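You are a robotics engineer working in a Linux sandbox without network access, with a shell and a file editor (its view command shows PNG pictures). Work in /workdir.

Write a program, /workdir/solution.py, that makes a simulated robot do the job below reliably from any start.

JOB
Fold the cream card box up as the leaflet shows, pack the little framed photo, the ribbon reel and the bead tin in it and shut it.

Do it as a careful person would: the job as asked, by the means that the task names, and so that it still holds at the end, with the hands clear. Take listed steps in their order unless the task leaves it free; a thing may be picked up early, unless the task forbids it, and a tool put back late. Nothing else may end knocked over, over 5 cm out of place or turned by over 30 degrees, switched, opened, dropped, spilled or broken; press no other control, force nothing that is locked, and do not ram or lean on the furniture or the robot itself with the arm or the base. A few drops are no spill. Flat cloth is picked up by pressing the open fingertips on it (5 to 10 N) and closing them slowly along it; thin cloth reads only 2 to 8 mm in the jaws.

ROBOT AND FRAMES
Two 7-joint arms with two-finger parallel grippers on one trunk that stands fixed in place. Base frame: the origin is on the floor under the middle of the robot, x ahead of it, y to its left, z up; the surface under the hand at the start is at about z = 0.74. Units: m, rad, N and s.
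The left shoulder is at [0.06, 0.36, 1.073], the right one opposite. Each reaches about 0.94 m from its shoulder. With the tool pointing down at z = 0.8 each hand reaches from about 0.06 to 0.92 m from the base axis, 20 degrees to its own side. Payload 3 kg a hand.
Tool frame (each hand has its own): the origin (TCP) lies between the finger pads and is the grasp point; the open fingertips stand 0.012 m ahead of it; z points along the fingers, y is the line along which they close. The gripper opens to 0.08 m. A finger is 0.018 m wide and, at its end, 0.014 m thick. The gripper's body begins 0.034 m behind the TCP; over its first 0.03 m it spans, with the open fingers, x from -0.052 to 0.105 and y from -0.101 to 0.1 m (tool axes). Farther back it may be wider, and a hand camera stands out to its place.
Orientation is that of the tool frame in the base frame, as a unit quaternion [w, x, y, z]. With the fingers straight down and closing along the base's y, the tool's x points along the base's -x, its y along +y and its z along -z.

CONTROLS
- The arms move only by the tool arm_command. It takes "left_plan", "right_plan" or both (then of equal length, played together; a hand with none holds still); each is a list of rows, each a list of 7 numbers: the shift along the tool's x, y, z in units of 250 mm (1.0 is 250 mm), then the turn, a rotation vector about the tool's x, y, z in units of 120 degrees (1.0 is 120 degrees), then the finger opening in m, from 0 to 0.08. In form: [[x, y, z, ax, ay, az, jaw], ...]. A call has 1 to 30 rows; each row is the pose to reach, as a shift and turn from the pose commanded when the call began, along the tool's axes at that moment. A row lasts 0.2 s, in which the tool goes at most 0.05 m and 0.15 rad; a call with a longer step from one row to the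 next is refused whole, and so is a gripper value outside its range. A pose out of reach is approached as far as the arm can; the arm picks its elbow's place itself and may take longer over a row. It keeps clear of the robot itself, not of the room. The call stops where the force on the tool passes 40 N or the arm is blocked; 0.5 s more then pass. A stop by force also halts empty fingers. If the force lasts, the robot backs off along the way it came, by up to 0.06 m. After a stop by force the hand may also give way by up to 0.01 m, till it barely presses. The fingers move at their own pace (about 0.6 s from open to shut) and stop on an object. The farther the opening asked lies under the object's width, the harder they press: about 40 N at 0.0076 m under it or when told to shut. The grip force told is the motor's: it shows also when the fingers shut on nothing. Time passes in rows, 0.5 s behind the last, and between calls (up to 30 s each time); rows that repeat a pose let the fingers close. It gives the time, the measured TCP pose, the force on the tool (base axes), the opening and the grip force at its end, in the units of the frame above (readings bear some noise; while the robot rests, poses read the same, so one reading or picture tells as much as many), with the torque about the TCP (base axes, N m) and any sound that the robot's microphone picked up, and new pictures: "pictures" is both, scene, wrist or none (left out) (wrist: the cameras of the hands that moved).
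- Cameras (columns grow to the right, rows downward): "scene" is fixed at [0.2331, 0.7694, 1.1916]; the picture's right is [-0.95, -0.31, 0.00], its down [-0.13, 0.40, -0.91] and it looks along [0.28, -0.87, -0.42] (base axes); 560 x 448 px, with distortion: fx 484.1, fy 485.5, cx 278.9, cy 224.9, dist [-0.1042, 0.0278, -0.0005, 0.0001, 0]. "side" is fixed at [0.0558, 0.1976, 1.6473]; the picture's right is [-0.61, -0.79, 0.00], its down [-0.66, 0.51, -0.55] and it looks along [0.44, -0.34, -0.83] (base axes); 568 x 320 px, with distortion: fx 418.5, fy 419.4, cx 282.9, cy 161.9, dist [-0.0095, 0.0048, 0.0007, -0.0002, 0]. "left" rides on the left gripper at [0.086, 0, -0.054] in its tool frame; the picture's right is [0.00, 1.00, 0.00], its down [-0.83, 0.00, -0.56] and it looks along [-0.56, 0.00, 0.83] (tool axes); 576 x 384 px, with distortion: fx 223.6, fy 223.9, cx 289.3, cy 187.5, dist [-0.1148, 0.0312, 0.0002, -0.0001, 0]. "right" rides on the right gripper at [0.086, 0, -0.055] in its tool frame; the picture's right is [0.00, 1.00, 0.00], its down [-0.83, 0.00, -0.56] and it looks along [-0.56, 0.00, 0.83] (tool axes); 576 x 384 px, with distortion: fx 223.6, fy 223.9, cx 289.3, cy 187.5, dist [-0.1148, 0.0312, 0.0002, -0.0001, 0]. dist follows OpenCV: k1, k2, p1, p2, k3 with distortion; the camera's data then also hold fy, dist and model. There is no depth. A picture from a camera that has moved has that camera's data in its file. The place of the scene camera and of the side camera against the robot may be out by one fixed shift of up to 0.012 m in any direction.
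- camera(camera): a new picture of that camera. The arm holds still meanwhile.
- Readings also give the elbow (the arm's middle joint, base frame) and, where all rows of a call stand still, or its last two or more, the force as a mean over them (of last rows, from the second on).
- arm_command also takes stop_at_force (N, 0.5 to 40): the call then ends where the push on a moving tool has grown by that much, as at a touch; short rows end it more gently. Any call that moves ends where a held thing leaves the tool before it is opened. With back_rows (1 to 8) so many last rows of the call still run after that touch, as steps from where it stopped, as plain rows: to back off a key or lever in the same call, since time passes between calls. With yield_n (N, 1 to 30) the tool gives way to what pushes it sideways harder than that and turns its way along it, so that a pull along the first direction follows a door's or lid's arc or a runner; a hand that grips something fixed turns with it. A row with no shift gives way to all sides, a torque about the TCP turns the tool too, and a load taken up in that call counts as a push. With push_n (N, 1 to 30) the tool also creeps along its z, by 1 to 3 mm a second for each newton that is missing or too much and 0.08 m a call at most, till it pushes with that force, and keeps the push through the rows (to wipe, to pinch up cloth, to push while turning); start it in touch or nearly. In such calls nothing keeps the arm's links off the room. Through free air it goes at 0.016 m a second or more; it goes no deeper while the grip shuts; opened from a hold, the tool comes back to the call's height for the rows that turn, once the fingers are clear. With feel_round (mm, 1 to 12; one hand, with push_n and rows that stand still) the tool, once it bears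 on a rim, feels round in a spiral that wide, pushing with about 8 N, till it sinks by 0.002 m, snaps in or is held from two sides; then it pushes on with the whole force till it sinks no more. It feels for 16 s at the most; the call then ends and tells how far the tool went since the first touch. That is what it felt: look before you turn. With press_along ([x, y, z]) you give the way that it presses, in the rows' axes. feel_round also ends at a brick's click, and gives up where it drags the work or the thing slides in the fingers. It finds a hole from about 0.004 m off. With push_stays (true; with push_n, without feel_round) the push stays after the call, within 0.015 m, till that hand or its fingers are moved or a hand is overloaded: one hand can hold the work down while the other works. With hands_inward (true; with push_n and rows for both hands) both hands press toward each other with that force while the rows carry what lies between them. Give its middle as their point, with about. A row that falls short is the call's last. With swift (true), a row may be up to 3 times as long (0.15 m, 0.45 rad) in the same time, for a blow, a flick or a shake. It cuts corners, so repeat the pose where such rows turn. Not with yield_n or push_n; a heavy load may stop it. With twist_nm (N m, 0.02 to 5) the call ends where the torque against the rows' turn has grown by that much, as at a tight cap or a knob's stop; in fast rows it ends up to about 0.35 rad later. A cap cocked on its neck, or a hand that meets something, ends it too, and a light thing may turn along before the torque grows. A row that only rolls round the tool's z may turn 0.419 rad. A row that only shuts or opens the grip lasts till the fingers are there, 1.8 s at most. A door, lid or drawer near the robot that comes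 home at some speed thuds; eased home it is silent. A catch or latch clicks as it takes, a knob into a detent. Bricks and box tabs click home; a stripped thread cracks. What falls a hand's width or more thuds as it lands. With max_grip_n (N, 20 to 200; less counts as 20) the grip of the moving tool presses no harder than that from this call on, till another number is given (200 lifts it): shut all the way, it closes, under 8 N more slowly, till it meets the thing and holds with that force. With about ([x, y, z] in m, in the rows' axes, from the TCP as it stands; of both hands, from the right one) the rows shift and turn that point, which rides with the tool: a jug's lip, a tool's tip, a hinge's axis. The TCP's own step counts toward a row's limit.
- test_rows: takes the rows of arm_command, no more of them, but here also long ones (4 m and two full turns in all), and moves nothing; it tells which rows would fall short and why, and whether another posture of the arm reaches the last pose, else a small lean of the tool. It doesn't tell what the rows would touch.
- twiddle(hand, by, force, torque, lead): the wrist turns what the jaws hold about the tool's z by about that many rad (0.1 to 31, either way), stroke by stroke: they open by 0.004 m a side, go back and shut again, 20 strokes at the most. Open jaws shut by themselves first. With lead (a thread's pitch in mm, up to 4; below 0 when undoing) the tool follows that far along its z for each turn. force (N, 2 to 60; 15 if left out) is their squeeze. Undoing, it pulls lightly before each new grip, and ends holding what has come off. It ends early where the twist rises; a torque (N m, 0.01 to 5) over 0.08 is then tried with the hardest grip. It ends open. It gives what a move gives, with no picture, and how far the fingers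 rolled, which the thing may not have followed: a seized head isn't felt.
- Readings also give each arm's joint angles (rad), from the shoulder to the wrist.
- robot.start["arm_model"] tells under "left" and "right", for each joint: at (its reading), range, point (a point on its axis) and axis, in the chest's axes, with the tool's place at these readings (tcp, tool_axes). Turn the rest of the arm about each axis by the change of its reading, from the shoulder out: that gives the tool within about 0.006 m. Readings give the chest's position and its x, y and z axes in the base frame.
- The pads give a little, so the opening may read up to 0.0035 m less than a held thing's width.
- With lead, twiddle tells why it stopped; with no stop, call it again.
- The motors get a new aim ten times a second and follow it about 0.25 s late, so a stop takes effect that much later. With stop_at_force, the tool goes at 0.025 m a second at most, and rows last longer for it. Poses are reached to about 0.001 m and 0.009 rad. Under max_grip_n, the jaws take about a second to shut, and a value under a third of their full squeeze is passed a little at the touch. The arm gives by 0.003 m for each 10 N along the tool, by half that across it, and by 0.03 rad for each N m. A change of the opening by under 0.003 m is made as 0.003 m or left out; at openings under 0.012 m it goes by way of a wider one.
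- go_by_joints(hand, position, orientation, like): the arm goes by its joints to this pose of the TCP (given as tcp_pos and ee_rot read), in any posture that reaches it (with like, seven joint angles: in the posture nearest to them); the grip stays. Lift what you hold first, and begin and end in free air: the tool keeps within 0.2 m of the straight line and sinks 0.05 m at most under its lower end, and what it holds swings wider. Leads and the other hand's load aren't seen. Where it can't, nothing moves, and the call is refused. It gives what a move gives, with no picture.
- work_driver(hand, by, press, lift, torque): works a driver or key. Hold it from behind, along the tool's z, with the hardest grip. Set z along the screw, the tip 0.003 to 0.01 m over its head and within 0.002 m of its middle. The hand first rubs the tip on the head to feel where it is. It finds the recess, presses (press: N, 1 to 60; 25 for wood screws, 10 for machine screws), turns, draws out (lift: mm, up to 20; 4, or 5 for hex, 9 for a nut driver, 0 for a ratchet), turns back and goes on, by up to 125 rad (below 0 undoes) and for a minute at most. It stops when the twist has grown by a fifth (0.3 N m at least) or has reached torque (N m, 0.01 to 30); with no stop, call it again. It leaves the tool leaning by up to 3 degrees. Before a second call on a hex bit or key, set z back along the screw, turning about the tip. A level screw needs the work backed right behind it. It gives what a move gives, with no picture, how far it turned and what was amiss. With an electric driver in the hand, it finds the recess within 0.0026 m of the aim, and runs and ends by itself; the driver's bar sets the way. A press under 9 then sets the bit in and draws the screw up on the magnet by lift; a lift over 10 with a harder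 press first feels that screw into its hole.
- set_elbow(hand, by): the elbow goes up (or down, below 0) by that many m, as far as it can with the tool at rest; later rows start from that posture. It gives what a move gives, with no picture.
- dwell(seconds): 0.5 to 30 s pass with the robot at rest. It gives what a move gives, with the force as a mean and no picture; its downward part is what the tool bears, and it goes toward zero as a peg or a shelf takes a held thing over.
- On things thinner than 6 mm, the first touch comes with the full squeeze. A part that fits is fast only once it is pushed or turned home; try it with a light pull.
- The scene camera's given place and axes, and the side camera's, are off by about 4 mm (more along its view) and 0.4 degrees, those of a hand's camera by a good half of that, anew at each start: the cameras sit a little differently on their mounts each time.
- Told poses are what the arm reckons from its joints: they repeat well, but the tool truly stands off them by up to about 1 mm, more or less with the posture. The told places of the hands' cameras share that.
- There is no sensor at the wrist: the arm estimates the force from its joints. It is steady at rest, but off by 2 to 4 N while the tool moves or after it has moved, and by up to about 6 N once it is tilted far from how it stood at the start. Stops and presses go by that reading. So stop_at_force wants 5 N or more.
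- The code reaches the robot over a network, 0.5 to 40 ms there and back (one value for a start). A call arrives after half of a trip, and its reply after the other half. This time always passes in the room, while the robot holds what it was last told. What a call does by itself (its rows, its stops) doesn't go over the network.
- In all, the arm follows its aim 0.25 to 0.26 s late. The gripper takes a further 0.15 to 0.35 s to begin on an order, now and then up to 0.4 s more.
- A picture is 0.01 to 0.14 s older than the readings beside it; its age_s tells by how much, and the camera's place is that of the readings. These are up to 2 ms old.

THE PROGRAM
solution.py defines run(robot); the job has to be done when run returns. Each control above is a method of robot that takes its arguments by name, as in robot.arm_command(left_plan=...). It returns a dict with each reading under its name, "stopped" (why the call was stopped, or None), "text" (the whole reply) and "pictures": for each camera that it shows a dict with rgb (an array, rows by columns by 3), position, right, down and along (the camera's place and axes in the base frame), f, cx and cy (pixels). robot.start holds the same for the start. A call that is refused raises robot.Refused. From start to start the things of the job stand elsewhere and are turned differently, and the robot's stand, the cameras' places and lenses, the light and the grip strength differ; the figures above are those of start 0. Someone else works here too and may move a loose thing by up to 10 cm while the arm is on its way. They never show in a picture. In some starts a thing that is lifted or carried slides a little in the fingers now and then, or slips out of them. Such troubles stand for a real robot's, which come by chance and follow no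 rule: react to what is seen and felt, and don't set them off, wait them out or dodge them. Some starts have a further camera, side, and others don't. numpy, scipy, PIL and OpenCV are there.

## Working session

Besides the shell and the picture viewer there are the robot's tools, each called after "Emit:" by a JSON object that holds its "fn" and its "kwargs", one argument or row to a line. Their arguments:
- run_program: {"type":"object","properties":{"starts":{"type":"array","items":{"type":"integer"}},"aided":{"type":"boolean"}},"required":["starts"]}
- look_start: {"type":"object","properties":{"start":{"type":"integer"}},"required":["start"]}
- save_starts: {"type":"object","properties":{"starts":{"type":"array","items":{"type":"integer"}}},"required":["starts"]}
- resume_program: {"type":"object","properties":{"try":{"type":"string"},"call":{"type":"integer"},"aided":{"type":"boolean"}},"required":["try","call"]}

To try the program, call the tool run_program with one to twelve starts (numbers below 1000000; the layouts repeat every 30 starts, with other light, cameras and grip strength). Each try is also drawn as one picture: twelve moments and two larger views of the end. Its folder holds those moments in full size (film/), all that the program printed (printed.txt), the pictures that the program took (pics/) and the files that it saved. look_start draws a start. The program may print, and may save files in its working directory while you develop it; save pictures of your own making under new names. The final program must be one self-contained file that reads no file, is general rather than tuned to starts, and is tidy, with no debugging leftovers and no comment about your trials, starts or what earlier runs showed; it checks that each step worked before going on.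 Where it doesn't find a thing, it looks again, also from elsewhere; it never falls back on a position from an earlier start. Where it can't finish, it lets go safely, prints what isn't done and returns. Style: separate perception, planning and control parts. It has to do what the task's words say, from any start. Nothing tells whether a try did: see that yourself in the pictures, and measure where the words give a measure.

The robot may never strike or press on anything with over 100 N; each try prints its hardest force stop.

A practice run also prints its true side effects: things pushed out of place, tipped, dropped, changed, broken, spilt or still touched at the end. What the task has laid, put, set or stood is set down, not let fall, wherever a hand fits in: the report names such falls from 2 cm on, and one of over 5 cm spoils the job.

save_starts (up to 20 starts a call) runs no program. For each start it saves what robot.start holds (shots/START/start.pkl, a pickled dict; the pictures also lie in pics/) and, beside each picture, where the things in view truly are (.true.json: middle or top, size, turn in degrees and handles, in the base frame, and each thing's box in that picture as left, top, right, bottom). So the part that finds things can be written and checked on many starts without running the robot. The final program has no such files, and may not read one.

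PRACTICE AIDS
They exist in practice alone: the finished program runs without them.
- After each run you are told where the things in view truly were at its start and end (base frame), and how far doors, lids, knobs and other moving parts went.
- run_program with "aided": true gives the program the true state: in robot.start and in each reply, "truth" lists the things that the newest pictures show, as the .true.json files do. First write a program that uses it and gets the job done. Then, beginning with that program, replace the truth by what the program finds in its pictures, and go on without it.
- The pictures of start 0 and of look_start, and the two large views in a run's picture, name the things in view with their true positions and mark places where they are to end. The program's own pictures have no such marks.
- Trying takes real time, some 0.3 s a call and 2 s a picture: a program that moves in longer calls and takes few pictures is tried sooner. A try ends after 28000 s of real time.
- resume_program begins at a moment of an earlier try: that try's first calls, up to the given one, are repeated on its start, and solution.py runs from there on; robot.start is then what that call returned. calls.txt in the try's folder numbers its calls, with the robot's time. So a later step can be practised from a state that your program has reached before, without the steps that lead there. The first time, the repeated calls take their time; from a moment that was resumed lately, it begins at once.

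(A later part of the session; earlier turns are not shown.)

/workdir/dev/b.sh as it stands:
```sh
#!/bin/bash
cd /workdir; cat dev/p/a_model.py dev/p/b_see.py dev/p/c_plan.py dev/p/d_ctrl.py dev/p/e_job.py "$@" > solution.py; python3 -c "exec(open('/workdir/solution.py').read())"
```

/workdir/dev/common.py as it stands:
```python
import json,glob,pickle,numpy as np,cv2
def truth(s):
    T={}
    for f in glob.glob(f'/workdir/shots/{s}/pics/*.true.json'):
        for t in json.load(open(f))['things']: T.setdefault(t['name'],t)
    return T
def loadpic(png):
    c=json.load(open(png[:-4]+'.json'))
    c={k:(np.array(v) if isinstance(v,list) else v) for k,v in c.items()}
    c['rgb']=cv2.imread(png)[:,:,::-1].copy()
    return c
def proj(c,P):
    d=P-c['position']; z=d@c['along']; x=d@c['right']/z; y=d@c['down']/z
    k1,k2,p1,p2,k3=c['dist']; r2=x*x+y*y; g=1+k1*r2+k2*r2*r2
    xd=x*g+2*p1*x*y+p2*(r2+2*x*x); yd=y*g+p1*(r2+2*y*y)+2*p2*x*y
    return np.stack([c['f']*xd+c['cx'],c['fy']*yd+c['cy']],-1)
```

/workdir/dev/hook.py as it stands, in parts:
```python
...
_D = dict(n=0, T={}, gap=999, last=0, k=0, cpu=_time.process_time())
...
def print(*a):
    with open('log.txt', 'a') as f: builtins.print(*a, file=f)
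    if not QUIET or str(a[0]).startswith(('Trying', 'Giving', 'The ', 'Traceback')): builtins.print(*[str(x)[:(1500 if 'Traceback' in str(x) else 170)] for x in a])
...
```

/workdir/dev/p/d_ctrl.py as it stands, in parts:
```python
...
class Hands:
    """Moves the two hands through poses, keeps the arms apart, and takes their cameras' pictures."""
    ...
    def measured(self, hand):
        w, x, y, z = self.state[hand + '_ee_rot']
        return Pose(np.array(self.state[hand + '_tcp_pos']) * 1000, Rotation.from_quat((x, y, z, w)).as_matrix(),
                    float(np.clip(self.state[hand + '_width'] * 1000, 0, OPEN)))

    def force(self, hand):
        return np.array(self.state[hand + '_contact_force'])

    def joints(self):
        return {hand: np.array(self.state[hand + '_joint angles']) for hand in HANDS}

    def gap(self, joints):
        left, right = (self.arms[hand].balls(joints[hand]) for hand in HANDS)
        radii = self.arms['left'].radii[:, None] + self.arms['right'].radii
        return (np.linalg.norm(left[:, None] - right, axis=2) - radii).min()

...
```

```bash
cd /workdir && cat dev/p/c_plan.py
```

```text
# ======================================================================================
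# Planning
# ======================================================================================

Pose = namedtuple('Pose', 'position axes jaw')
TIP, FINGER, HALF_FINGER = 12.0, 13.0, 8.7       # tips ahead of the tool point; a finger's thickness; half its width
OPEN, PALM = 80.0, 34.0
SHOULDER = {'left': vec(60, 360, 1073), 'right': vec(60, -360, 1073)}
WRIST_RANGE = (325, 745)          # level distances from the shoulder at which the wrist moves freely


def tool(camera_side, lean=0.0):
    """Tool axes with the fingers down and the camera to this side; lean tips the wrist toward the camera."""
    return rot(np.cross(Z, camera_side), lean) @ np.array([camera_side, np.cross(camera_side, Z), -Z]).T


def touching(place, axes, jaw, point=(0, 0, TIP)):
    """The pose that puts a point of the tool at a place."""
    return Pose(place - axes @ vec(*point), axes, jaw)


def shifted(pose, shift, jaw=None):
    return Pose(pose.position + shift, pose.axes, pose.jaw if jaw is None else jaw)


def within_reach(hand, pose):
    """The pose, moved as far as needed to keep the wrist at an easy distance from the shoulder."""
    out = (pose.position - 227 * pose.axes[:, 2] - SHOULDER[hand]) * (1, 1, 0)
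    span = np.linalg.norm(out)
    return shifted(pose, out * (np.clip(span, WRIST_RANGE[0] + 15, WRIST_RANGE[1]) / span - 1))


def pushing(hand, pose, force):
    """The aim beyond a pose in contact at which the arm's give makes it push with this force."""
    out = (pose.position - SHOULDER[hand]) * (1, 1, 0)
    out /= np.linalg.norm(out)
    return shifted(pose, 0.47 * force + 0.06 * force[2] * Z + 0.154 * (out * force[2] + Z * (out @ force)))


class Stance:
    """The box as the robot stands to it: which hand has which end, and which side is the near one."""

    def __init__(self, box):
        self.box, self.ex, self.ey = box, box.axes[:, 0], box.axes[:, 1]
        self.near = 1 if self.ex[0] < 0 else -1
        self.front, self.back = HANDS[::self.near]
        self.homeward = self.near * self.ex

    def outward(self, hand):
        return -self.ey if hand == self.front else self.ey

    def height(self):
        return max(slab[:, 2].max() for slab in self.box.placed(SLABS)) - TABLE_Z

    def watching(self, hand, y=None):
        """Above the hand's own end of the box, with the camera on the whole of it."""
        y = y or (-170 if hand == self.front else 200)
        return within_reach(hand, Pose(self.box.at(0, y, max(200, self.height() + 65)), tool(self.outward(hand)), OPEN))

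    def aside(self, hand):
        return within_reach(hand, Pose(self.box.at(0, -320 if hand == self.front else 380, 225), tool(self.outward(hand)), OPEN))

    def across(self, tilt):
        """Tool axes with the jaws along the box; tilt tips the wrist toward the lid end."""
        axes = rot(self.ex, -tilt) @ tool(self.homeward)
        return axes, np.sign(tool(self.homeward)[:, 1] @ -self.ey)

    def poking(self, hand, y, z, lean, force=0.0):
        """Shut fingertips, leaning outward, with their inner edge at y, z on the box's middle line."""
        axes = tool(self.outward(hand), lean)
        return pushing(hand, touching(self.box.at(0, y, z), axes, 0, (-HALF_FINGER, 0, TIP)), -force * self.outward(hand))

    def handle(self, jaw, above=0.0):
        """The hand and its pose for gripping the box: by the front roll once that is there, else by the near side."""
        if self.box.angles['front wall'] < 80:
            return self.front, Pose(self.box.at(self.near * SIDE_X, 20, 36 + above), tool(-self.ey), jaw)
        tilt = self.box.angles['back wall'] * self.box.tipped
        y, z = vec(END_Y, CARD / 2) + 149.8 * heading(180 - tilt) + (39.5 + above) * heading(90 - tilt)
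        return self.back if self.box.tipped else self.front, Pose(self.box.at(0, y, z), self.across(tilt)[0], jaw)


class Blade:
    """The outer face of a finger in the upright plane across a crease: u runs outward from it and z up."""

    def __init__(self, hand, box, crease, outward, length, camera_side, lean=0.0):
        self.hand, self.length, self.lean = hand, length, lean
        self.origin, self.outward = box.at(*crease, 0), box.axes @ outward
        self.axes = tool(camera_side, lean)
        self.felt = vec(0, 0)             # where the crease proved to be, by touch

    def point(self, jaw):
        return vec(7.5 * np.sign(self.lean), -np.sign(self.axes[:, 1] @ self.outward) * (FINGER + jaw / 2), TIP)

    def place(self, u, z):
        return self.origin + self.outward * (u + self.felt[0]) + Z * (z + self.felt[1])

    def at(self, u, z, jaw=0.0, force=(0, 0)):
        pose = touching(self.place(u, z), self.axes, jaw, self.point(jaw))
        return pushing(self.hand, pose, self.outward * force[0] + Z * force[1])

    def read(self, pose):
        offset = pose.position + pose.axes @ self.point(0) - self.origin
        return vec(offset @ self.outward, offset[2]) - self.felt

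    def on_edge(self, angle, force, height):
        """Pressing on the panel's cut edge, toward the crease, with the tip this high at the start."""
        u, z = vec(0, height + 0.8) + (self.length - 0.5) * heading(angle) + 0.8 * heading(angle - 90)
        return self.at(u - 0.5, z, force=-force * heading(angle))

    def on_face(self, angle, force=0.0, beyond=0.0, spread=False):
        """Pushing on the panel's outer face; spread keeps the other finger behind the crease."""
        reach = self.length + beyond + np.interp(angle, (105, 140), (-13.5, -4.5))
        u, z = vec(0.07 * max(0, 105 - angle), CARD / 2) + reach * heading(angle) + CARD / 2 * heading(angle - 90)
        return self.at(u, z, max(0, 2 * (20 - u)) * spread, force * heading(angle + 90))

    def on_roll(self, wall, roll, along, jaw=0.0, drop=0.0):
        """On the inner wall, so far along it, with the front wall and the two creases at its top folded so far."""
        u, z = roll_point(wall, roll, along) + drop * vec(0.27, -1)
        return self.at(u, max(3, z), jaw)


def roll_point(wall, roll, along):
    return (vec(0, CARD / 2) + WALL_HEIGHT * heading(wall) + ROLL_WIDTH * heading(wall + roll / 2)
            + along * heading(wall + roll) + CARD / 2 * heading(wall + roll - 90))


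def roll_paths(blade):
    """Raises the front wall and rolls the inner wall over it; the outer finger ends up backing the wall."""
    raising = [blade.at(104, 12), blade.at(102, 4)] + [
        blade.on_roll(wall, roll, 46, drop=27) for wall, roll in
        ((0, 37), (4, 45), (8, 52), (14, 57), (20, 62), (28, 65), (35, 68))]
    rolling = [blade.on_roll(*way) for way in (
        (42, 68, 18), (50, 68, 19), (58, 67, 20), (65, 66, 21, 20), (72, 65, 23, 30), (80, 64, 25, 40),
        (85, 63, 28, 50), (90, 62, 31, 60), (90, 66, 35, 60), (90, 70, 39, 60), (90, 80, 42, 60), (90, 90, 44, 60))]
    tucking = []
    for stop in (105, 115, 125, 135, 145, 153, 160):
        for roll in (stop - 6, stop - 3, stop, stop):
            u, z = roll_point(89, roll, np.interp(roll, (90, 150), (31, 38.5)))
            tucking.append(blade.at(u - FINGER, z, 60 if roll < 116 else 4.5 - u))
    return raising, rolling, tucking


def backing_pose(stance, blade, u, z, rock, width, lean=0.0):
    """Jaws this wide astride the front wall, the outer pad's tip at u, z; the wrist rocks outward and leans along it."""
    axes, front = stance.across(-rock)
    return touching(blade.place(u, z), rot(np.cross(Z, stance.homeward), lean) @ axes, width, (0, front * width / 2, TIP))


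def righting_path(stance, blade, wall):
    """Sets a rolled but unlocked front wall upright again, and brings the inner finger down on the inner wall."""
    way = [(wall, 25, 35, 60)] + [(a, 0, 35, 60) for a in np.linspace(wall - 5, 90, 7)]
    way += [(90, 0, 32, 38), (90, 0, 32, 38), (90, 1, 20, 36), (90, 2, 10, 36), (90, 3, 0, 36)]
    return [backing_pose(stance, blade, *(vec(0, CARD / 2) + 36 * heading(a) + (CARD / 2 + gap) * heading(a - 90)), rock, jaw)
            for a, gap, rock, jaw in way]


def pinch_path(stance, blade):
    """Squeezes the inner wall upright with a rock of the wrist, so that its tabs come over their slots."""
    way = ((27, 9, 0), (27, 7, 0), (23, 7, 1), (19, 7, 3), (15, 7, 6), (12, 7, 9), (11, 7, 12), (10, 7, 6), (10, 7, 0))
    return [backing_pose(stance, blade, CARD / 2, z, rock, width)._replace(jaw=width * (width > 12))
            for width, z, rock in way for _ in range(5)]


def rocked(stance, pose, angle):
    """The pose turned about the palm, so that the fingertips swing toward the box's front."""
    return touching(pose.position - PALM * pose.axes[:, 2], rot(stance.ex, -angle) @ pose.axes, pose.jaw, (0, 0, -PALM))


def ear_pose(stance, side, end, angle, gap=0.0):
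    """The narrow side of the fingertips on an ear that is folded by this angle."""
    along, inward = end * Y, -side * X
    cos, sin = heading(angle)
    place = vec(side * 87.5, end * EAR_Y, np.interp(angle, (0, 40, 90, 120, 158), (8, 9, 15, 11, 7)))
    place += 38 * (along * cos + inward * sin) + (CARD / 2 + gap) * (along * sin - inward * cos)
    cos, sin = heading(np.clip(angle, 5, 140))
    axes = tool(stance.box.axes @ (along * sin - inward * cos), np.interp(angle, (90, 140), (10, 4)))
    return touching(stance.box.at(*place), axes, 0, (-HALF_FINGER, 0, TIP))


def tipping_pose(stance, angle, force=0.0, gap=0.0):
    """Fingertips on the front wall of the tray tipped by this angle, pushing toward the back crease."""
    y, z = (154.6 + gap) * heading(180 - angle) + 28.5 * heading(90 - angle)
    pose = stance.poking(stance.front, END_Y + y, CARD / 2 + z, 0)
    return pushing(stance.front, pose, -force * (stance.ey * y + Z * z) / np.hypot(y, z))


def lid_point(wall, lid, along, gap=0.0):
    return (vec(END_Y, CARD / 2) + WALL_HEIGHT * heading(wall) + along * heading(wall + lid)
            + (CARD / 2 + gap) * heading(wall + lid - 90))


def lid_pose(stance, wall, lid, along, jaw=0.0, gap=0.0):
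    """The leading finger on the outside of the lid, the wrist leaning back."""
    axes, front = stance.across(50)
    corner = jaw / 2 + np.interp(130 - wall - lid, (-3, 3), (0, FINGER))
    return touching(stance.box.at(0, *lid_point(wall, lid, along, gap)), axes, jaw, (0, front * corner, TIP))


def spanning_pose(stance, ajar, gap=0.0):
    """Open jaws over the back corner: one finger backs the wall, the other holds the lid this far ajar."""
    axes, front = stance.across(ajar + np.degrees(np.arcsin(0.155 * np.cos(np.radians(ajar)))))
    return touching(stance.box.at(0, END_Y + 2 + gap, 36), axes, OPEN, (0, -front * OPEN / 2, TIP))


def flap_pose(stance, ajar, flap, force=0.0, gap=0.0):
    """Fingertips on the flap of the lid that stands this far ajar."""
    angle = 180 - ajar + flap
    y, z = lid_point(90, 90 - ajar, LID_LENGTH, -CARD / 2) + 22 * heading(angle) + (CARD / 2 + gap) * heading(angle - 90)
    return stance.poking(stance.front, y, z, 25, force)


FOLDING_ROOM = (rectangle(-168, 168, -138, 260), rectangle(-88, 88, -212, 342))
# For folding each kind of panel: how far out and along the box the wrist stands, and how far out the hand reaches
REACH = {'side': (150, -50, 238), 'back ear': (156, 111, 222), 'front ear': (156, -111, 222), 'wing': (140, 270, 225),
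         'front wall': (38, -195, 130), 'back wall': (0, -90, 100), 'flap': (38, 320, 130)}


def shortfall(table, poses, hinges):
    """For each pose of the box, by how much the room before the leaflet and the reach fall short for these folds."""
    stance, lack = Stance(Box(poses[0])), np.zeros(len(poses))
    places, ex, ey = poses[:, :2], heading(poses[:, 2]).T, heading(poses[:, 2] + 90).T
    for hinge in hinges:
        name, side = hinge if isinstance(hinge, tuple) else (hinge, stance.near)
        wrist, y, hand = REACH[name]
        room = np.min([table.value(table.room, places + ex * side * hand + ey * (y + d)) for d in range(-60, 41, 20)], 0)
        span = np.linalg.norm(places + ex * side * wrist + ey * y - SHOULDER[stance.front if y < 0 else stance.back][:2], axis=1)
        lack = np.max([lack, 13 - room, WRIST_RANGE[0] - span, span - WRIST_RANGE[1]], 0)
    return lack


def slide_path(start, goal):
    """Poses of the box from start to goal: first round and toward the robot, then along the table's edge."""
    middle = (0, 64)
    goal = vec(*goal[:2], start[2] + wrap(goal[2] - start[2]))
    a, b = (vec(*on_table(middle, pose)[:2], pose[2]) for pose in (start, goal))
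    bend = vec(b[0], a[1], b[2]) if b[0] < a[0] else vec(a[0], b[1], a[2])
    way = [p + (q - p) * t for p, q in ((a, bend), (bend, b)) for t in np.linspace(0.125, 1, 8)]
    return [vec(*on_table(-vec(*middle), w)[:2], w[2]) for w in way]


def swept(table, box, goal):
    """The cells that the box passes over on its way to goal."""
    return table.draw([slab for pose in [box.pose] + slide_path(box.pose, goal)[1::2] for slab in box.but(pose).placed(SLABS)])


def room_needed(table, box, goal):
    """The cells that the box passes over on its way to goal and that the fingers need here and there."""
    outlines = [on_table(outline, goal) for outline in FOLDING_ROOM]
    outlines.append(on_table(rectangle(100, 168, -65, 65) * (Stance(box).near, 1), box.pose))
    return swept(table, box, goal) | table.draw(outlines)


def in_the_way(table, room, places):
    return [thing for thing, pose in places.items() if (room & table.draw([on_table(footprint(thing, 4), pose)])).any()]


def work_place(table, box, places, folds):
    """Where the box should lie for the first of these folds, so that all of them take few slides."""
    near, columns, slide = Stance(box).near, np.arange(80, 231, 10), 2.0
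    poses = np.array([box.pose] + [(table.edge + x, near * y, 90 + 90 * near) for y in range(-20, 201, 20) for x in columns])
    x, y = poses[:, 0] - table.edge, near * poses[:, 1]
    unease = (np.maximum(0, 130 - x) / 500 + abs(y - 60) / 2000 + np.maximum(0, abs(wrap(poses[:, 2], 180)) - 5) / 4
              + np.max([0 * x, 72 - x, -30 - y, y - 210], 0))
    costs = np.zeros(len(poses))
    for hinges in folds[::-1]:
        costs = shortfall(table, poses, hinges) / 2 + unease + np.minimum(costs, costs.min() + slide)

    def full_cost(k):
        room = room_needed(table, box, poses[k])
        overlap = (room & table.taken & ~table.tall).sum() + (swept(table, box, poses[k]) & table.tall).sum()
        return costs[k] + slide * (k > 0) + overlap / 4 + 0.8 * len(in_the_way(table, room, places))

    if costs[0] < costs.min() + 0.5 and full_cost(0) < costs.min() + slide:
        return box.pose
    rows = costs[1:].reshape(-1, len(columns))
    best = min([0, *(1 + np.arange(len(rows)) * len(columns) + rows.argmin(1))], key=full_cost)
    return poses[best] if best else box.pose


def nearer_hand(place):
    return 'left' if place[1] > 0 else 'right'


def grasp_choices(table, thing, pose, others):
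    """(room to spare, ease for the wrist, bearing of the camera against the thing) for each way to grip it."""
    low = table.distance(table.taken | table.draw([on_table(footprint(t), p) for t, p in others.items()]))
    fingers = [(s * (thing.width / 2 + d), y) for s in (1, -1) for d in (5, 16, 28) for y in (-9, 9)]
    hand = [(x, y) for x in (-100, -50, 0, 50, 100) for y in (-31, 31)] + [(0, -52), (-20, 105), (20, 105)]
    easiest = 115 if nearer_hand(pose) == 'left' else -115
    choices = []
    for turn in range(0, 360, 30 if thing is REEL else 180):
        frame = pose + (0, 0, turn)
        room = min(table.value(low, on_table(fingers, frame)).min(), table.value(table.room, on_table(hand, frame)).min())
        ease = 1 - abs(wrap(frame[2] + 90 - easiest)) / 125
        if ease > 0:
            choices.append((room, ease, turn + 90))
    return choices


def grasp_turn(table, thing, pose, others):
    return max(grasp_choices(table, thing, pose, others), key=lambda c: min(c[0], 10) + c[1])[2]


def spare_place(table, room, thing, pose, others):
    """The nearest place for a thing that is out of the way and where it can be gripped."""
    blocked = room | ~table.top | table.draw([on_table(footprint(t), p) for t, p in others.items()], 25)
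    free = table.distance(blocked)
    spots = table.points[::2, ::2][free[::2, ::2] > thing.width / 2 + 12]
    spots = spots[(spots[:, 0] > table.edge + 60) & (np.linalg.norm(spots - SHOULDER[nearer_hand(pose)][:2], axis=1) < 790)]
    for spot in spots[np.argsort(np.linalg.norm(spots - pose[:2], axis=1))][:400]:
        place = vec(*spot, pose[2])
        if table.value(free, on_table(footprint(thing), place)).min() > 12 and \
                max(grasp_choices(table, thing, place, others))[0] > 10:
            return place
    raise Trouble(f'there is no free place for the {thing.name}')
```

```bash
cd /workdir && cat dev/off.py | head -120; tail -8 runs/082_start53/log.txt | cut -c1-400; grep -n "" runs/082_start53/calls.txt | sed -n 285,310p | cut -c1-260
```

```text
import sys,pickle,glob,json; sys.path.insert(0,'/workdir/dev')
from common import loadpic
exec(''.join(open(f'/workdir/dev/p/{n}.py').read() for n in 'a_model b_see c_plan d_ctrl e_job'.split()))
np.set_printoptions(precision=1,suppress=True,linewidth=200)
def rundir(r): return f'/workdir/runs/{r}'
def load(r,k):
    st=pickle.load(open(f'{rundir(r)}/state{k}.pkl','rb')); sc=Scene(); by={t.name:t for t in THINGS}
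    sc.box=Box(*st['box']); sc.places={by[n]:p for n,p in st['places'].items()}; sc.packed={by[n] for n in st['packed']}
    sc.table=Table.__new__(Table); sc.table.__dict__.update(st['table']); cams={h:Camera() for h in HANDS}
    for h in HANDS: cams[h].__dict__.update(st['cams'][h])
    return sc,cams,st
def view(r,n,cams):
    """n: call number; needs the hook's masks.pkl"""
    M=[]
    with open(f'{rundir(r)}/masks.pkl','rb') as f:
        try:
            while 1: M.append(pickle.load(f))
        except EOFError: pass
    i=[m[0] for m in M].index(n); _,h,solids,balls=M[i]
    files=[f for f in sorted(glob.glob(f'{rundir(r)}/pics/*.png'),key=lambda f:int(f.split('/')[-1].split('_')[0]))]
    return View(loadpic(files[len(files)-len(M)+i]),cams[h],solids,balls)
def draw(v,box=None,card=False):
    im=(np.dstack([v.card*200]*3)*np.where(v.clear[...,None],1,(1,.5,.5)) if card else v.rgb*np.where(v.seen[...,None],1,.5)).clip(0,255).astype(np.uint8).copy()
    if box is not None:
        for slab in box.placed(SLABS): cv2.polylines(im,[np.round(v.project(slab[1::2])*16).astype(np.int32)],True,(0,255,255),1,cv2.LINE_AA,4)
    return im[20:-20,20:-20,::-1]
def marked(v,box):
    im=draw(v,box,True).copy(); m=match_outline(v,box,3); e=outline_errors(v,box,m)
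    for t,x in zip(m.target,e): cv2.circle(im,(int(t[0]-20),int(t[1]-20)),2,(0,255,0) if abs(x)<1.3 else (0,0,255),-1)
    return np.hstack([draw(v),im])
def show(r,k,ns,ang={},pose=None,hinges=()):
    sc,cams,st=load(r,k); vs=[view(r,n,cams) for n in ns]
    for v in vs: v.keep_to(sc.table)
    box=sc.box.but(pose,ang); f=fit_box(vs,box,hinges); print(r,ns,f.box.pose,f.support,round(f.share,2),{h:round(f.box.angles[h]) for h in hinges},[(lambda g:(g.support,round(g.share,2),g.box.pose))(fit_box([v],box)) for v in vs])
    return np.vstack([marked(v,f.box) for v in vs])
def save(*ims): cv2.imwrite('/workdir/out/a.png',np.vstack(ims))
def follows(r):
    F=[]
    with open(f'{rundir(r)}/follows.pkl','rb') as f:
        try:
            while 1: F.append(pickle.load(f))
        except EOFError: pass
    return F
def replay(r,n,pic=True):
    f=[f for f in follows(r) if f['n']==n][-1]; sc,cams,st=load(r,max(f['k'],1)); vs=[view(r,m,cams) for m in range(n-f['count']+1,n+1)]
    sc.box=Box(*f['box']); ok=sc.follow_box(vs,f['doubtful'],[Box(*x) for x in f['rivals']])
    print(r,n,ok,sc.box.pose,{h:round(sc.box.angles[h]) for h in f['doubtful']},[(lambda g:(g.support,round(g.share,2)))(fit_box([v],sc.box,reaches=())) for v in vs])
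    return np.vstack([marked(v,sc.box) for v in vs])
def shots(r):
    M=[]
    with open(f'{rundir(r)}/masks.pkl','rb') as f:
        try:
            while 1: M.append(pickle.load(f)[0])
        except EOFError: pass
    return M
def resurvey(r):
    sc,cams,st=load(r,1); ns=[n for n in shots(r) if n<=st['call']+2][-6:]
    for c in cams.values(): c.error[:]=0
    vs=[view(r,n,cams) for n in ns]; f=fit_box(vs,sc.box,cameras=list(cams.values()),reaches=(10,6,4,3))
    return f,cams,[round(fit_box([v],f.box,reaches=()).share,2) for v in vs]
[266 t=568 cpu=93] inspect (128, 0.81) box=[465.2  40.7 181.3] B=42
== 10 fold the near wing (call 264)
[283 t=598 cpu=98] inspect (125, 0.79) box=[463.2  98.9 180. ]
   ! 305 stopped in row 2 (left hand): the force on the tool passed its limit at 40 N (the readings are from after the stop); the commanded pose is now the measured one
   TROUBLE at 305 ['inspect:1229', 'watch:1174', 'travel:1164', 'move:1056', 'move_both:1052']
Giving up: stopped in row 2 (left hand): the force on the tool passed its limit at 40 N (the readings are from after the stop); the commanded pose is now the measured one. Not done: fold the near wing, fold the far wing, fold the flap, set the tray down, pack the little framed photo, pack the ribbon reel, pack the bead tin, shut the lid.
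   TROUBLE at 305 ['let_go:1187', 'free:1204', 'move:1056', 'move_both:1034', 'check_apart:1011']
Freeing the right hand: the arms would touch each other or the wall.
285:285 606.2 s go_by_joints
286:286 607.5 s arm_command
287:287 608.3 s arm_command
288:288 611.4 s go_by_joints
289:289 614.2 s arm_command
290:290 615.9 s arm_command
291:291 617.0 s arm_command
292:292 617.0 s camera
293:293 618.8 s arm_command
294:294 620.3 s go_by_joints
295:295 623.0 s arm_command
296:296 624.4 s arm_command
297:297 626.5 s arm_command
298:298 628.2 s arm_command
299:299 629.0 s arm_command
300:300 631.9 s arm_command
301:301 632.8 s arm_command
302:302 637.0 s arm_command
303:303 645.5 s dwell
304:304 648.5 s arm_command
305:305 649.3 s arm_command
306:306 651.1 s arm_command
307:307 654.6 s arm_command
```

View /workdir/runs/082_start53/film.png

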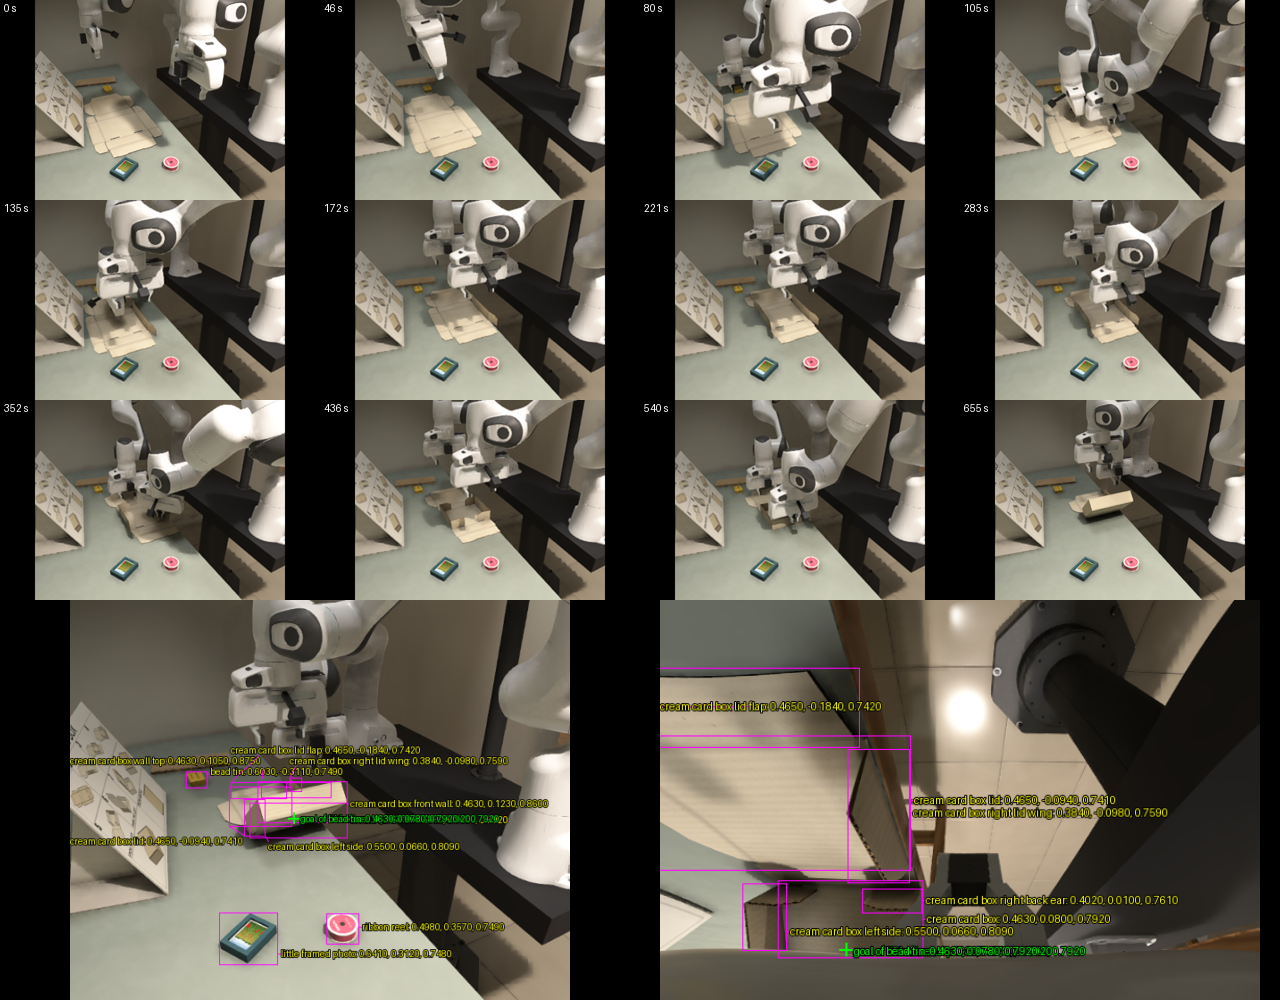

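```bash
cd /workdir && cat dev/res.sh && cat > /tmp/trace3.py <<'EOF'

_c3 = Hands.call
def _t3(self, control, **a):
    r = _c3(self, control, **a)
    if control != 'camera':
        n = len(a.get('left_plan') or a.get('right_plan') or [])
        print('  T', _D['n'], control[:3], 'L' if 'left_plan' in a else '', 'R' if 'right_plan' in a else '', n, 'FL', self.force('left'), 'FR', self.force('right'), 'pL', self.measured('left').position, 'pR', self.measured('right').position, 'gap', round(self.gap(self.joints())))
    return r
Hands.call = _t3
QUIET = 0
EOF
bash dev/res.sh 082_start53 10 11 /tmp/trace3.py
```

```text
#!/bin/bash
# res.sh RUN K [STOP] [extra files]
cd /workdir; f=runs/$1/state$2.pkl
python3 - "$f" "${3:-0}" <<'PY' > /tmp/res.py
import sys,pickle,base64,zlib
b=open(sys.argv[1],'rb').read(); print(f"RESUME = pickle.loads(zlib.decompress(base64.b64decode({base64.b64encode(zlib.compress(b))!r}))); STOP = {sys.argv[2]}")
print(sys.argv[1],'call',pickle.loads(b)['call'],file=sys.stderr)
PY
set -- "${@:4}"
bash dev/b.sh dev/hook.py /tmp/res.py "$@"runs/082_start53/state10.pkl call 264
```

Emit:
{"fn": "resume_program", "kwargs": {
  "try": "082_start53",
  "call": 264,
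  "aided": true
}}

```text
start 53: the program ran to its end; ended at 654 s after 46 calls; force stops 1, the hardest at 40 N; side effects: none; picture: runs/083_start53/film.png
truly, at the start (base frame, m): cream card box middle [0.581, 0.072, 0.741], turned -179.0 degrees; little framed photo middle [0.641, 0.312, 0.748], turned -57.0 degrees; cream card box inside top [0.581, 0.07, 0.743], turned -179.0 degrees; ribbon reel middle [0.498, 0.357, 0.749], turned -94.0 degrees; bead tin middle [0.555, -0.293, 0.749], turned -89.0 degrees; cream card box lid middle [0.585, -0.122, 0.741], turned to 0.0 degrees (shut 90.0, open 0.0); gift box leaflet middle [0.813, -0.07, 0.873], turned -97.0 degrees; cream card box left lid wing middle [0.684, -0.122, 0.741], turned to 0.0 degrees (shut 90.0, open 0.0); cream card box lid flap middle [0.587, -0.211, 0.741], turned to 0.0 degrees (shut 90.0, open 0.0); cream card box back wall middle [0.583, -0.028, 0.741], turned to -0.0 degrees (shut 90.0, open 0.0); cream card box left back ear middle [0.692, -0.025, 0.741], turned to 0.0 degrees (shut 90.0, open 0.0); cream card box right lid wing middle [0.486, -0.127, 0.741], turned to 0.0 degrees (shut 90.0, open 0.0); cream card box right front ear middle [0.469, 0.171, 0.741], turned to -0.0 degrees (shut 90.0, open 0.0); cream card box right back ear middle [0.474, -0.03, 0.741], turned to 0.0 degrees (shut 90.0, open 0.0); cream card box inner wall middle [0.577, 0.222, 0.741], turned to 0.0 degrees (shut 90.0, open 0.0); cream card box wall top middle [0.578, 0.197, 0.741], turned to -0.0 degrees (shut 90.0, open 0.0)
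truly, at the end (base frame, m): cream card box middle [0.463, 0.081, 0.792], turned -180.0 degrees; little framed photo middle [0.641, 0.312, 0.748], turned -57.0 degrees; cream card box inside top [0.463, 0.079, 0.792], turned -180.0 degrees; ribbon reel middle [0.498, 0.357, 0.749], turned -94.0 degrees; bead tin middle [0.603, -0.311, 0.749], turned -89.0 degrees; cream card box front wall middle [0.462, 0.123, 0.86], turned to 89.5 degrees (shut 90.0, open 0.0); cream card box inner wall middle [0.462, 0.117, 0.857], turned to 101.8 degrees (shut 90.0, open 0.0); cream card box wall top middle [0.463, 0.106, 0.876], turned to 77.0 degrees (shut 90.0, open 0.0); cream card box left front ear middle [0.521, 0.121, 0.859], turned to 89.6 degrees (shut 90.0, open 0.0); cream card box right front ear middle [0.404, 0.12, 0.859], turned to 89.6 degrees (shut 90.0, open 0.0); cream card box right lid wing middle [0.383, -0.096, 0.759], turned to 94.4 degrees (shut 90.0, open 0.0); cream card box lid middle [0.464, -0.093, 0.742], turned to -0.1 degrees (shut 90.0, open 0.0); cream card box lid flap middle [0.465, -0.182, 0.742], turned to 0.2 degrees (shut 90.0, open 0.0); cream card box left back ear middle [0.525, 0.012, 0.761], turned to 91.5 degrees (shut 90.0, open 0.0); cream card box right back ear middle [0.402, 0.011, 0.761], turned to 91.1 degrees (shut 90.0, open 0.0); cream card box left lid wing middle [0.563, -0.095, 0.742], turned to 0.3 degrees (shut 90.0, open 0.0)
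truly, parts that move: cream card box lid turns from 90 (shut) to 0 (open) degrees: 0 at the start, -0.2 to 0.2 on the way, -0.1 at the end; cream card box left lid wing turns from 90 (shut) to 0 (open) degrees: 0 at the start, 0 to 0.3 on the way, 0.3 at the end; cream card box lid flap turns from 90 (shut) to 0 (open) degrees: 0 at the start, 0 to 0.2 on the way, 0.2 at the end; cream card box back wall turns from 90 (shut) to 0 (open) degrees: -0 at the start, -0 to 42.6 on the way, 41.7 at the end; cream card box left back ear turns from 90 (shut) to 0 (open) degrees: 0 at the start, -27.6 to 157.4 on the way, 91.5 at the end; cream card box right lid wing turns from 90 (shut) to 0 (open) degrees: 0 at the start, 0 to 158.8 on the way, 94.4 at the end; cream card box right front ear turns from 90 (shut) to 0 (open) degrees: -0 at the start, -27.9 to 159.4 on the way, 89.6 at the end; cream card box right back ear turns from 90 (shut) to 0 (open) degrees: 0 at the start, -27.9 to 155.5 on the way, 91.1 at the end
  0.4  0.3] pL [463.5 -36.2 949.9] pR [ 462.7 -270.3  945.6] gap 126
  T 287 arm L  11 FL [2.2 0.4 2.4] FR [-0.5  0.7  0.3] pL [463.6 -35.4 760.9] pR [ 462.7 -270.2  945.6] gap 136
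  T 288 arm L  5 FL [ 1.6 -0.2 20.3] FR [-0.5  0.7  0.3] pL [463.3 -35.5 754.7] pR [ 462.5 -270.1  945.7] gap 134
  T 289 arm L  3 FL [ 4.  -0.5 31.2] FR [-0.6  0.7  0.3] pL [463.3 -35.5 754.6] pR [ 462.4 -270.1  945.8] gap 136
  T 291 arm  R 1 FL [ 4.2 -0.5 31.2] FR [-0.5 -0.7  0.5] pL [463.3 -35.5 754.6] pR [ 461.8 -269.7  950.6] gap 135
  T 292 go_   0 FL [ 4.1 -1.4 31.1] FR [ 0.3 -0.4  2. ] pL [463.2 -35.5 754.6] pR [ 400.8 -133.3  950.2] gap 33
  T 293 arm  R 11 FL [ 3.8 -0.9 31.3] FR [0.  0.5 1.9] pL [463.2 -35.5 754.6] pR [ 402.1 -133.8  762.6] gap 24
  T 294 arm  R 4 FL [ 3.9 -0.7 31.2] FR [0.9 1.6 7.4] pL [463.2 -35.5 754.6] pR [ 402.1 -133.1  756.6] gap 24
  T 295 arm  R 9 FL [ 3.7 -0.3 31.7] FR [ 0.2 -0.1  1.5] pL [463.2 -35.5 754.6] pR [ 328.5 -132.8  755.6] gap 44
  T 296 arm  R 6 FL [ 4.4 -0.7 30.9] FR [-12.1  -2.    1. ] pL [463.2 -35.4 754.6] pR [ 332.6 -133.1  754.8] gap 42
  T 297 arm  R 1 FL [ 4.4 -0.7 31. ] FR [-12.8  -2.4   1.4] pL [463.2 -35.4 754.6] pR [ 332.7 -133.1  754.8] gap 42
  T 298 arm  R 12 FL [ 4.7 -1.1 30.4] FR [-7.3 -0.6  6.8] pL [463.3 -35.4 754.6] pR [ 353.1 -133.3  786.5] gap 34
  T 299 arm  R 2 FL [ 4.  -0.8 31.3] FR [ 1.4 -0.3  1.5] pL [463.3 -35.4 754.6] pR [ 324.5 -132.8  790.2] gap 45
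  T 300 arm  R 18 FL [ 4.3 -0.8 31.1] FR [-4.5  1.7  3.5] pL [463.3 -35.4 754.6] pR [ 396.6 -133.4  766.9] gap 24
  T 301 dwe   0 FL [ 4.1 -1.1 31.1] FR [-3.8  1.6  3.3] pL [463.3 -35.5 754.6] pR [ 396.9 -133.5  766.8] gap 24
  T 302 arm  R 12 FL [ 4.2 -1.3 30.7] FR [0.2 0.6 1.2] pL [463.3 -35.5 754.6] pR [ 325.4 -133.   809.8] gap 49
  T 303 arm L  5 FL [0.2 1.2 1.3] FR [-0.2  0.6  1.9] pL [459.9 -33.7 950.3] pR [ 325.7 -132.6  809.5] gap 70
  T 304 go_   0 FL [ 3.3 -1.6  2.2] FR [ 0.9 -0.2  2.3] pL [466.5 269.8 950.1] pR [ 325.9 -132.7  809.5] gap 356
  T 305 arm L  4 FL [ 2.1 -0.2  3. ] FR [ 0.8 -0.3  2.3] pL [466.9 270.3 945.2] pR [ 325.9 -132.7  809.5] gap 354
  T 306 arm  R 4 FL [3.2 0.1 1.7] FR [0.  0.9 1.2] pL [467.  270.4 945.3] pR [ 337.9 -123.1  949.7] gap 322
  T 307 go_   0 FL [2.2 0.1 1.7] FR [ 1.3 -0.1  0.7] pL [466.9 270.3 945.4] pR [ 464.5 -100.5  950.3] gap 262
  T 308 arm  R 4 FL [ 1.3 -0.2  2.4] FR [0.3 0.2 1.3] pL [466.9 270.4 945.3] pR [464.4 -99.2 946. ] gap 261
[310 t=654 cpu=12] inspect (118, 0.74) box=[463.  100.5 180.1] Rw=94/94
```

```bash
cd /workdir && grep -n -B6 -A3 "TROUBLE at 108" runs/082_start53/log.txt | cut -c1-420; sed -n 98,116p runs/082_start53/calls.txt;  grep -n -B3 -A3 "TROUBLE at 292" runs/082_start36/log.txt | cut -c1-420; sed -n 284,296p runs/082_start36/calls.txt; grep -n -B3 -A3 "TROUBLE at 297" runs/082_start25/log.txt | cut -c1-420; cat > /tmp/peek.py <<'EOF'

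def run(robot):
    s = robot.start
    builtins.print(s['text'][:1500] if 'text' in s else s.keys())
EOF
bash dev/b.sh dev/hook.py /tmp/peek.py
```

```text
7-[64 t=140 cpu=45] inspect (307, 0.94) box=[581.2  70.7 180.5] err=[-0.8 -0.3 -0.5] Rs=87 RFe=-12/-13 RBe=-12/-13 GAP 10
8-== 2 fold the far side (call 62)
9-[81 t=172 cpu=47] inspect (190, 0.87) box=[473.4  41.1 180. ] err=[-0.6  0.1  0. ]
10-[105 t=222 cpu=52] inspect (231, 0.94) box=[469.2  41.2 181.1] err=[0.2 0.2 0.1] Ls=87 LFe=-12/-12 LBe=-12/-12 GAP 9
11-== 3 fold the near back ear (call 103)
12-   ! 108 stopped in row 5 (left hand): the force on the tool passed its limit at 40 N (the readings are from after the stop); the commanded pose is now the measured one
13:   TROUBLE at 108 ['carry_out:1586', 'fold_ear:1403', 'hold_down:1354', 'move:1056', 'move_both:1052']
14-Trying to fold the near back ear: stopped in row 5 (left hand): the force on the tool passed its limit at 40 N (the readings are from after the stop); the commanded pose is now the measured one.
15-[113 t=236 cpu=54] inspect (231, 0.95) box=[469.4  41.  181.1] err=[0.4 0.  0.1]
16-[132 t=277 cpu=60] inspect (229, 0.97) box=[469.1  41.3 181.1] err=[0.1 0.3 0.1] Rs=80 RBe=92/92
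98 213.3 s arm_command
99 215.5 s go_by_joints
100 216.7 s arm_command
101 217.9 s arm_command
102 221.1 s go_by_joints
103 222.2 s arm_command
104 222.2 s camera
105 222.4 s camera
106 226.8 s go_by_joints
107 229.2 s arm_command
108 230.6 s arm_command
109 234.2 s arm_command
110 235.4 s arm_command
111 236.5 s arm_command
112 236.5 s camera
113 236.7 s camera
114 240.0 s go_by_joints
115 242.4 s arm_command
116 243.9 s arm_command
24-[276 t=594 cpu=80] inspect (255, 0.87) box=[511.1  -1.3 181.9] B=41
25-== 10 fold the near wing (call 274)
26-   ! 292 stopped in row 2 (left hand): the force on the tool passed its limit at 40 N (the readings are from after the stop); the commanded pose is now the measured one
27:   TROUBLE at 292 ['carry_out:1586', 'fold_wing:1488', 'fold_over:1381', 'move:1056', 'move_both:1052']
28-Trying to fold the near wing: stopped in row 2 (left hand): the force on the tool passed its limit at 40 N (the readings are from after the stop); the commanded pose is now the measured one.
29-[301 t=641 cpu=89] inspect (219, 0.71) box=[510.7  -0.8 182.2] Rw=22/29
30-[328 t=707 cpu=99] inspect (231, 0.74) box=[509.1   0.5 182.4] Rw=96/95
284 610.8 s arm_command
285 612.5 s go_by_joints
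286 615.5 s arm_command
287 617.1 s arm_command
288 618.9 s arm_command
289 620.6 s arm_command
290 621.4 s arm_command
291 624.4 s arm_command
292 625.2 s arm_command
293 628.4 s arm_command
294 630.4 s arm_command
295 634.0 s arm_command
296 636.6 s go_by_joints
29-[275 t=645 cpu=167] inspect (102, 0.52) box=[581.4  39.7 181.3] B=43
30-== 10 fold the near wing (call 273)
31-   ! 297 stopped in row 2 (left hand): the force on the tool passed its limit at 40 N (the readings are from after the stop); the commanded pose is now the measured one
32:   TROUBLE at 297 ['inspect:1229', 'watch:1174', 'travel:1164', 'move:1056', 'move_both:1052']
33-Giving up: stopped in row 2 (left hand): the force on the tool passed its limit at 40 N (the readings are from after the stop); the commanded pose is now the measured one. Not done: fold the near wing, fold the far wing, fold the flap, set the tray down, pack the little framed photo, pack the ribbon reel, pack the bead tin, shut the lid.
```

Emit:
{"fn": "resume_program", "kwargs": {
  "try": "082_start53",
  "call": 108
}}

```text
start 53: the program ran to its end; ended at 231 s after 0 calls; force stops 1, the hardest at 40 N; side effects: gb box inner is still touched; picture: runs/084_start53/film.png
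truly, at the start (base frame, m): cream card box middle [0.581, 0.072, 0.741], turned -179.0 degrees; little framed photo middle [0.641, 0.312, 0.748], turned -57.0 degrees; cream card box inside top [0.581, 0.07, 0.743], turned -179.0 degrees; ribbon reel middle [0.498, 0.357, 0.749], turned -94.0 degrees; bead tin middle [0.555, -0.293, 0.749], turned -89.0 degrees; cream card box lid middle [0.585, -0.122, 0.741], turned to 0.0 degrees (shut 90.0, open 0.0); gift box leaflet middle [0.813, -0.07, 0.873], turned -97.0 degrees; cream card box left lid wing middle [0.684, -0.122, 0.741], turned to 0.0 degrees (shut 90.0, open 0.0); cream card box lid flap middle [0.587, -0.211, 0.741], turned to 0.0 degrees (shut 90.0, open 0.0); cream card box back wall middle [0.583, -0.028, 0.741], turned to -0.0 degrees (shut 90.0, open 0.0); cream card box left back ear middle [0.692, -0.025, 0.741], turned to 0.0 degrees (shut 90.0, open 0.0); cream card box right lid wing middle [0.486, -0.127, 0.741], turned to 0.0 degrees (shut 90.0, open 0.0); cream card box right front ear middle [0.469, 0.171, 0.741], turned to -0.0 degrees (shut 90.0, open 0.0); cream card box right back ear middle [0.474, -0.03, 0.741], turned to 0.0 degrees (shut 90.0, open 0.0); cream card box inner wall middle [0.577, 0.222, 0.741], turned to 0.0 degrees (shut 90.0, open 0.0); cream card box wall top middle [0.578, 0.197, 0.741], turned to -0.0 degrees (shut 90.0, open 0.0)
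truly, at the end (base frame, m): cream card box middle [0.469, 0.041, 0.742], turned -179.0 degrees; little framed photo middle [0.641, 0.312, 0.748], turned -57.0 degrees; cream card box inside top [0.469, 0.04, 0.743], turned -179.0 degrees; ribbon reel middle [0.498, 0.357, 0.749], turned -94.0 degrees; bead tin middle [0.603, -0.311, 0.749], turned -89.0 degrees; cream card box inner wall middle [0.466, 0.192, 0.742], turned to 0.1 degrees (shut 90.0, open 0.0); cream card box wall top middle [0.466, 0.166, 0.742], turned to -0.1 degrees (shut 90.0, open 0.0); cream card box front wall middle [0.467, 0.141, 0.742], turned to -0.0 degrees (shut 90.0, open 0.0); cream card box left front ear middle [0.561, 0.145, 0.764], turned to -12.1 degrees (shut 90.0, open 0.0); cream card box right front ear middle [0.373, 0.14, 0.764], turned to -12.7 degrees (shut 90.0, open 0.0); cream card box left side middle [0.557, 0.043, 0.764], turned to 86.1 degrees (shut 90.0, open 0.0); cream card box right side middle [0.381, 0.039, 0.764], turned to 86.5 degrees (shut 90.0, open 0.0); cream card box lid middle [0.474, -0.152, 0.741], turned to 0.0 degrees (shut 90.0, open 0.0); cream card box lid flap middle [0.476, -0.241, 0.742], turned to 0.0 degrees (shut 90.0, open 0.0); cream card box left lid wing middle [0.573, -0.152, 0.742], turned to 0.2 degrees (shut 90.0, open 0.0); cream card box right lid wing middle [0.375, -0.157, 0.742], turned to 0.2 degrees (shut 90.0, open 0.0)
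truly, parts that move: cream card box lid turns from 90 (shut) to 0 (open) degrees: 0 at the start, 0 to 0.1 on the way, 0 at the end; cream card box left lid wing turns from 90 (shut) to 0 (open) degrees: 0 at the start, 0 to 0.2 on the way, 0.2 at the end; cream card box lid flap turns from 90 (shut) to 0 (open) degrees: 0 at the start, 0 to 0 on the way, 0 at the end; cream card box back wall turns from 90 (shut) to 0 (open) degrees: -0 at the start, -0 to -0 on the way, 0 at the end; cream card box left back ear turns from 90 (shut) to 0 (open) degrees: 0 at the start, -27.6 to 0.4 on the way, -12.1 at the end; cream card box right lid wing turns from 90 (shut) to 0 (open) degrees: 0 at the start, 0 to 0.2 on the way, 0.2 at the end; cream card box right front ear turns from 90 (shut) to 0 (open) degrees: -0 at the start, -27.9 to 0.1 on the way, -12.7 at the end; cream card box right back ear turns from 90 (shut) to 0 (open) degrees: 0 at the start, -27.9 to 0.1 on the way, -12.7 at the end
clock: 230.6
left_tcp_pos: [0.4672, 0.1912, 0.7553]
left_ee_rot: [0.0, 0.699, 0.716, 0.0]
left_contact_force: [2.0, 0.7, 3.8]
left_moment: [-0.19, 0.34, -0.19]
left_width: 0.0601
left_grasp_force: 0.1
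left_joint angles: [-0.648, 0.71, 0.846, 2.428, -1.236, 0.545, -0.298]
left_elbow: [0.2949, 0.4599, 1.277]
right_tcp_pos: [0.4742, -0.1604, 0.9401]
right_ee_rot: [-0.001, 0.709, -0.705, -0.001]
right_contact_force: [-0.6, 0.7, 0.8]
right_moment: [-0.15, 0.14, 0.08]
right_width: 0.0796
right_grasp_force: 0.0
right_joint angles: [-1.194, 0.644, 1.641, 2.452, -0.836, 0.937, -0.532]
right_elbow: [0.205, -0.5019, 1.3289]
left joints allow a turn about the tool's z of: [3.316, -4.014]
chest position: [-0.0, 0.0002, 1.0732]
chest axes: [[1.0, 0.0, 0.0], [0.0, 1.0, 0.0], [0.0, 0.0, 1.0]]
stops so far: 1, the hardest at 40 N
stopped in row 5 (left hand): the force on the tool passed its limit at 40 N (the readings are from after the stop); the commanded pose is now the measured one
```

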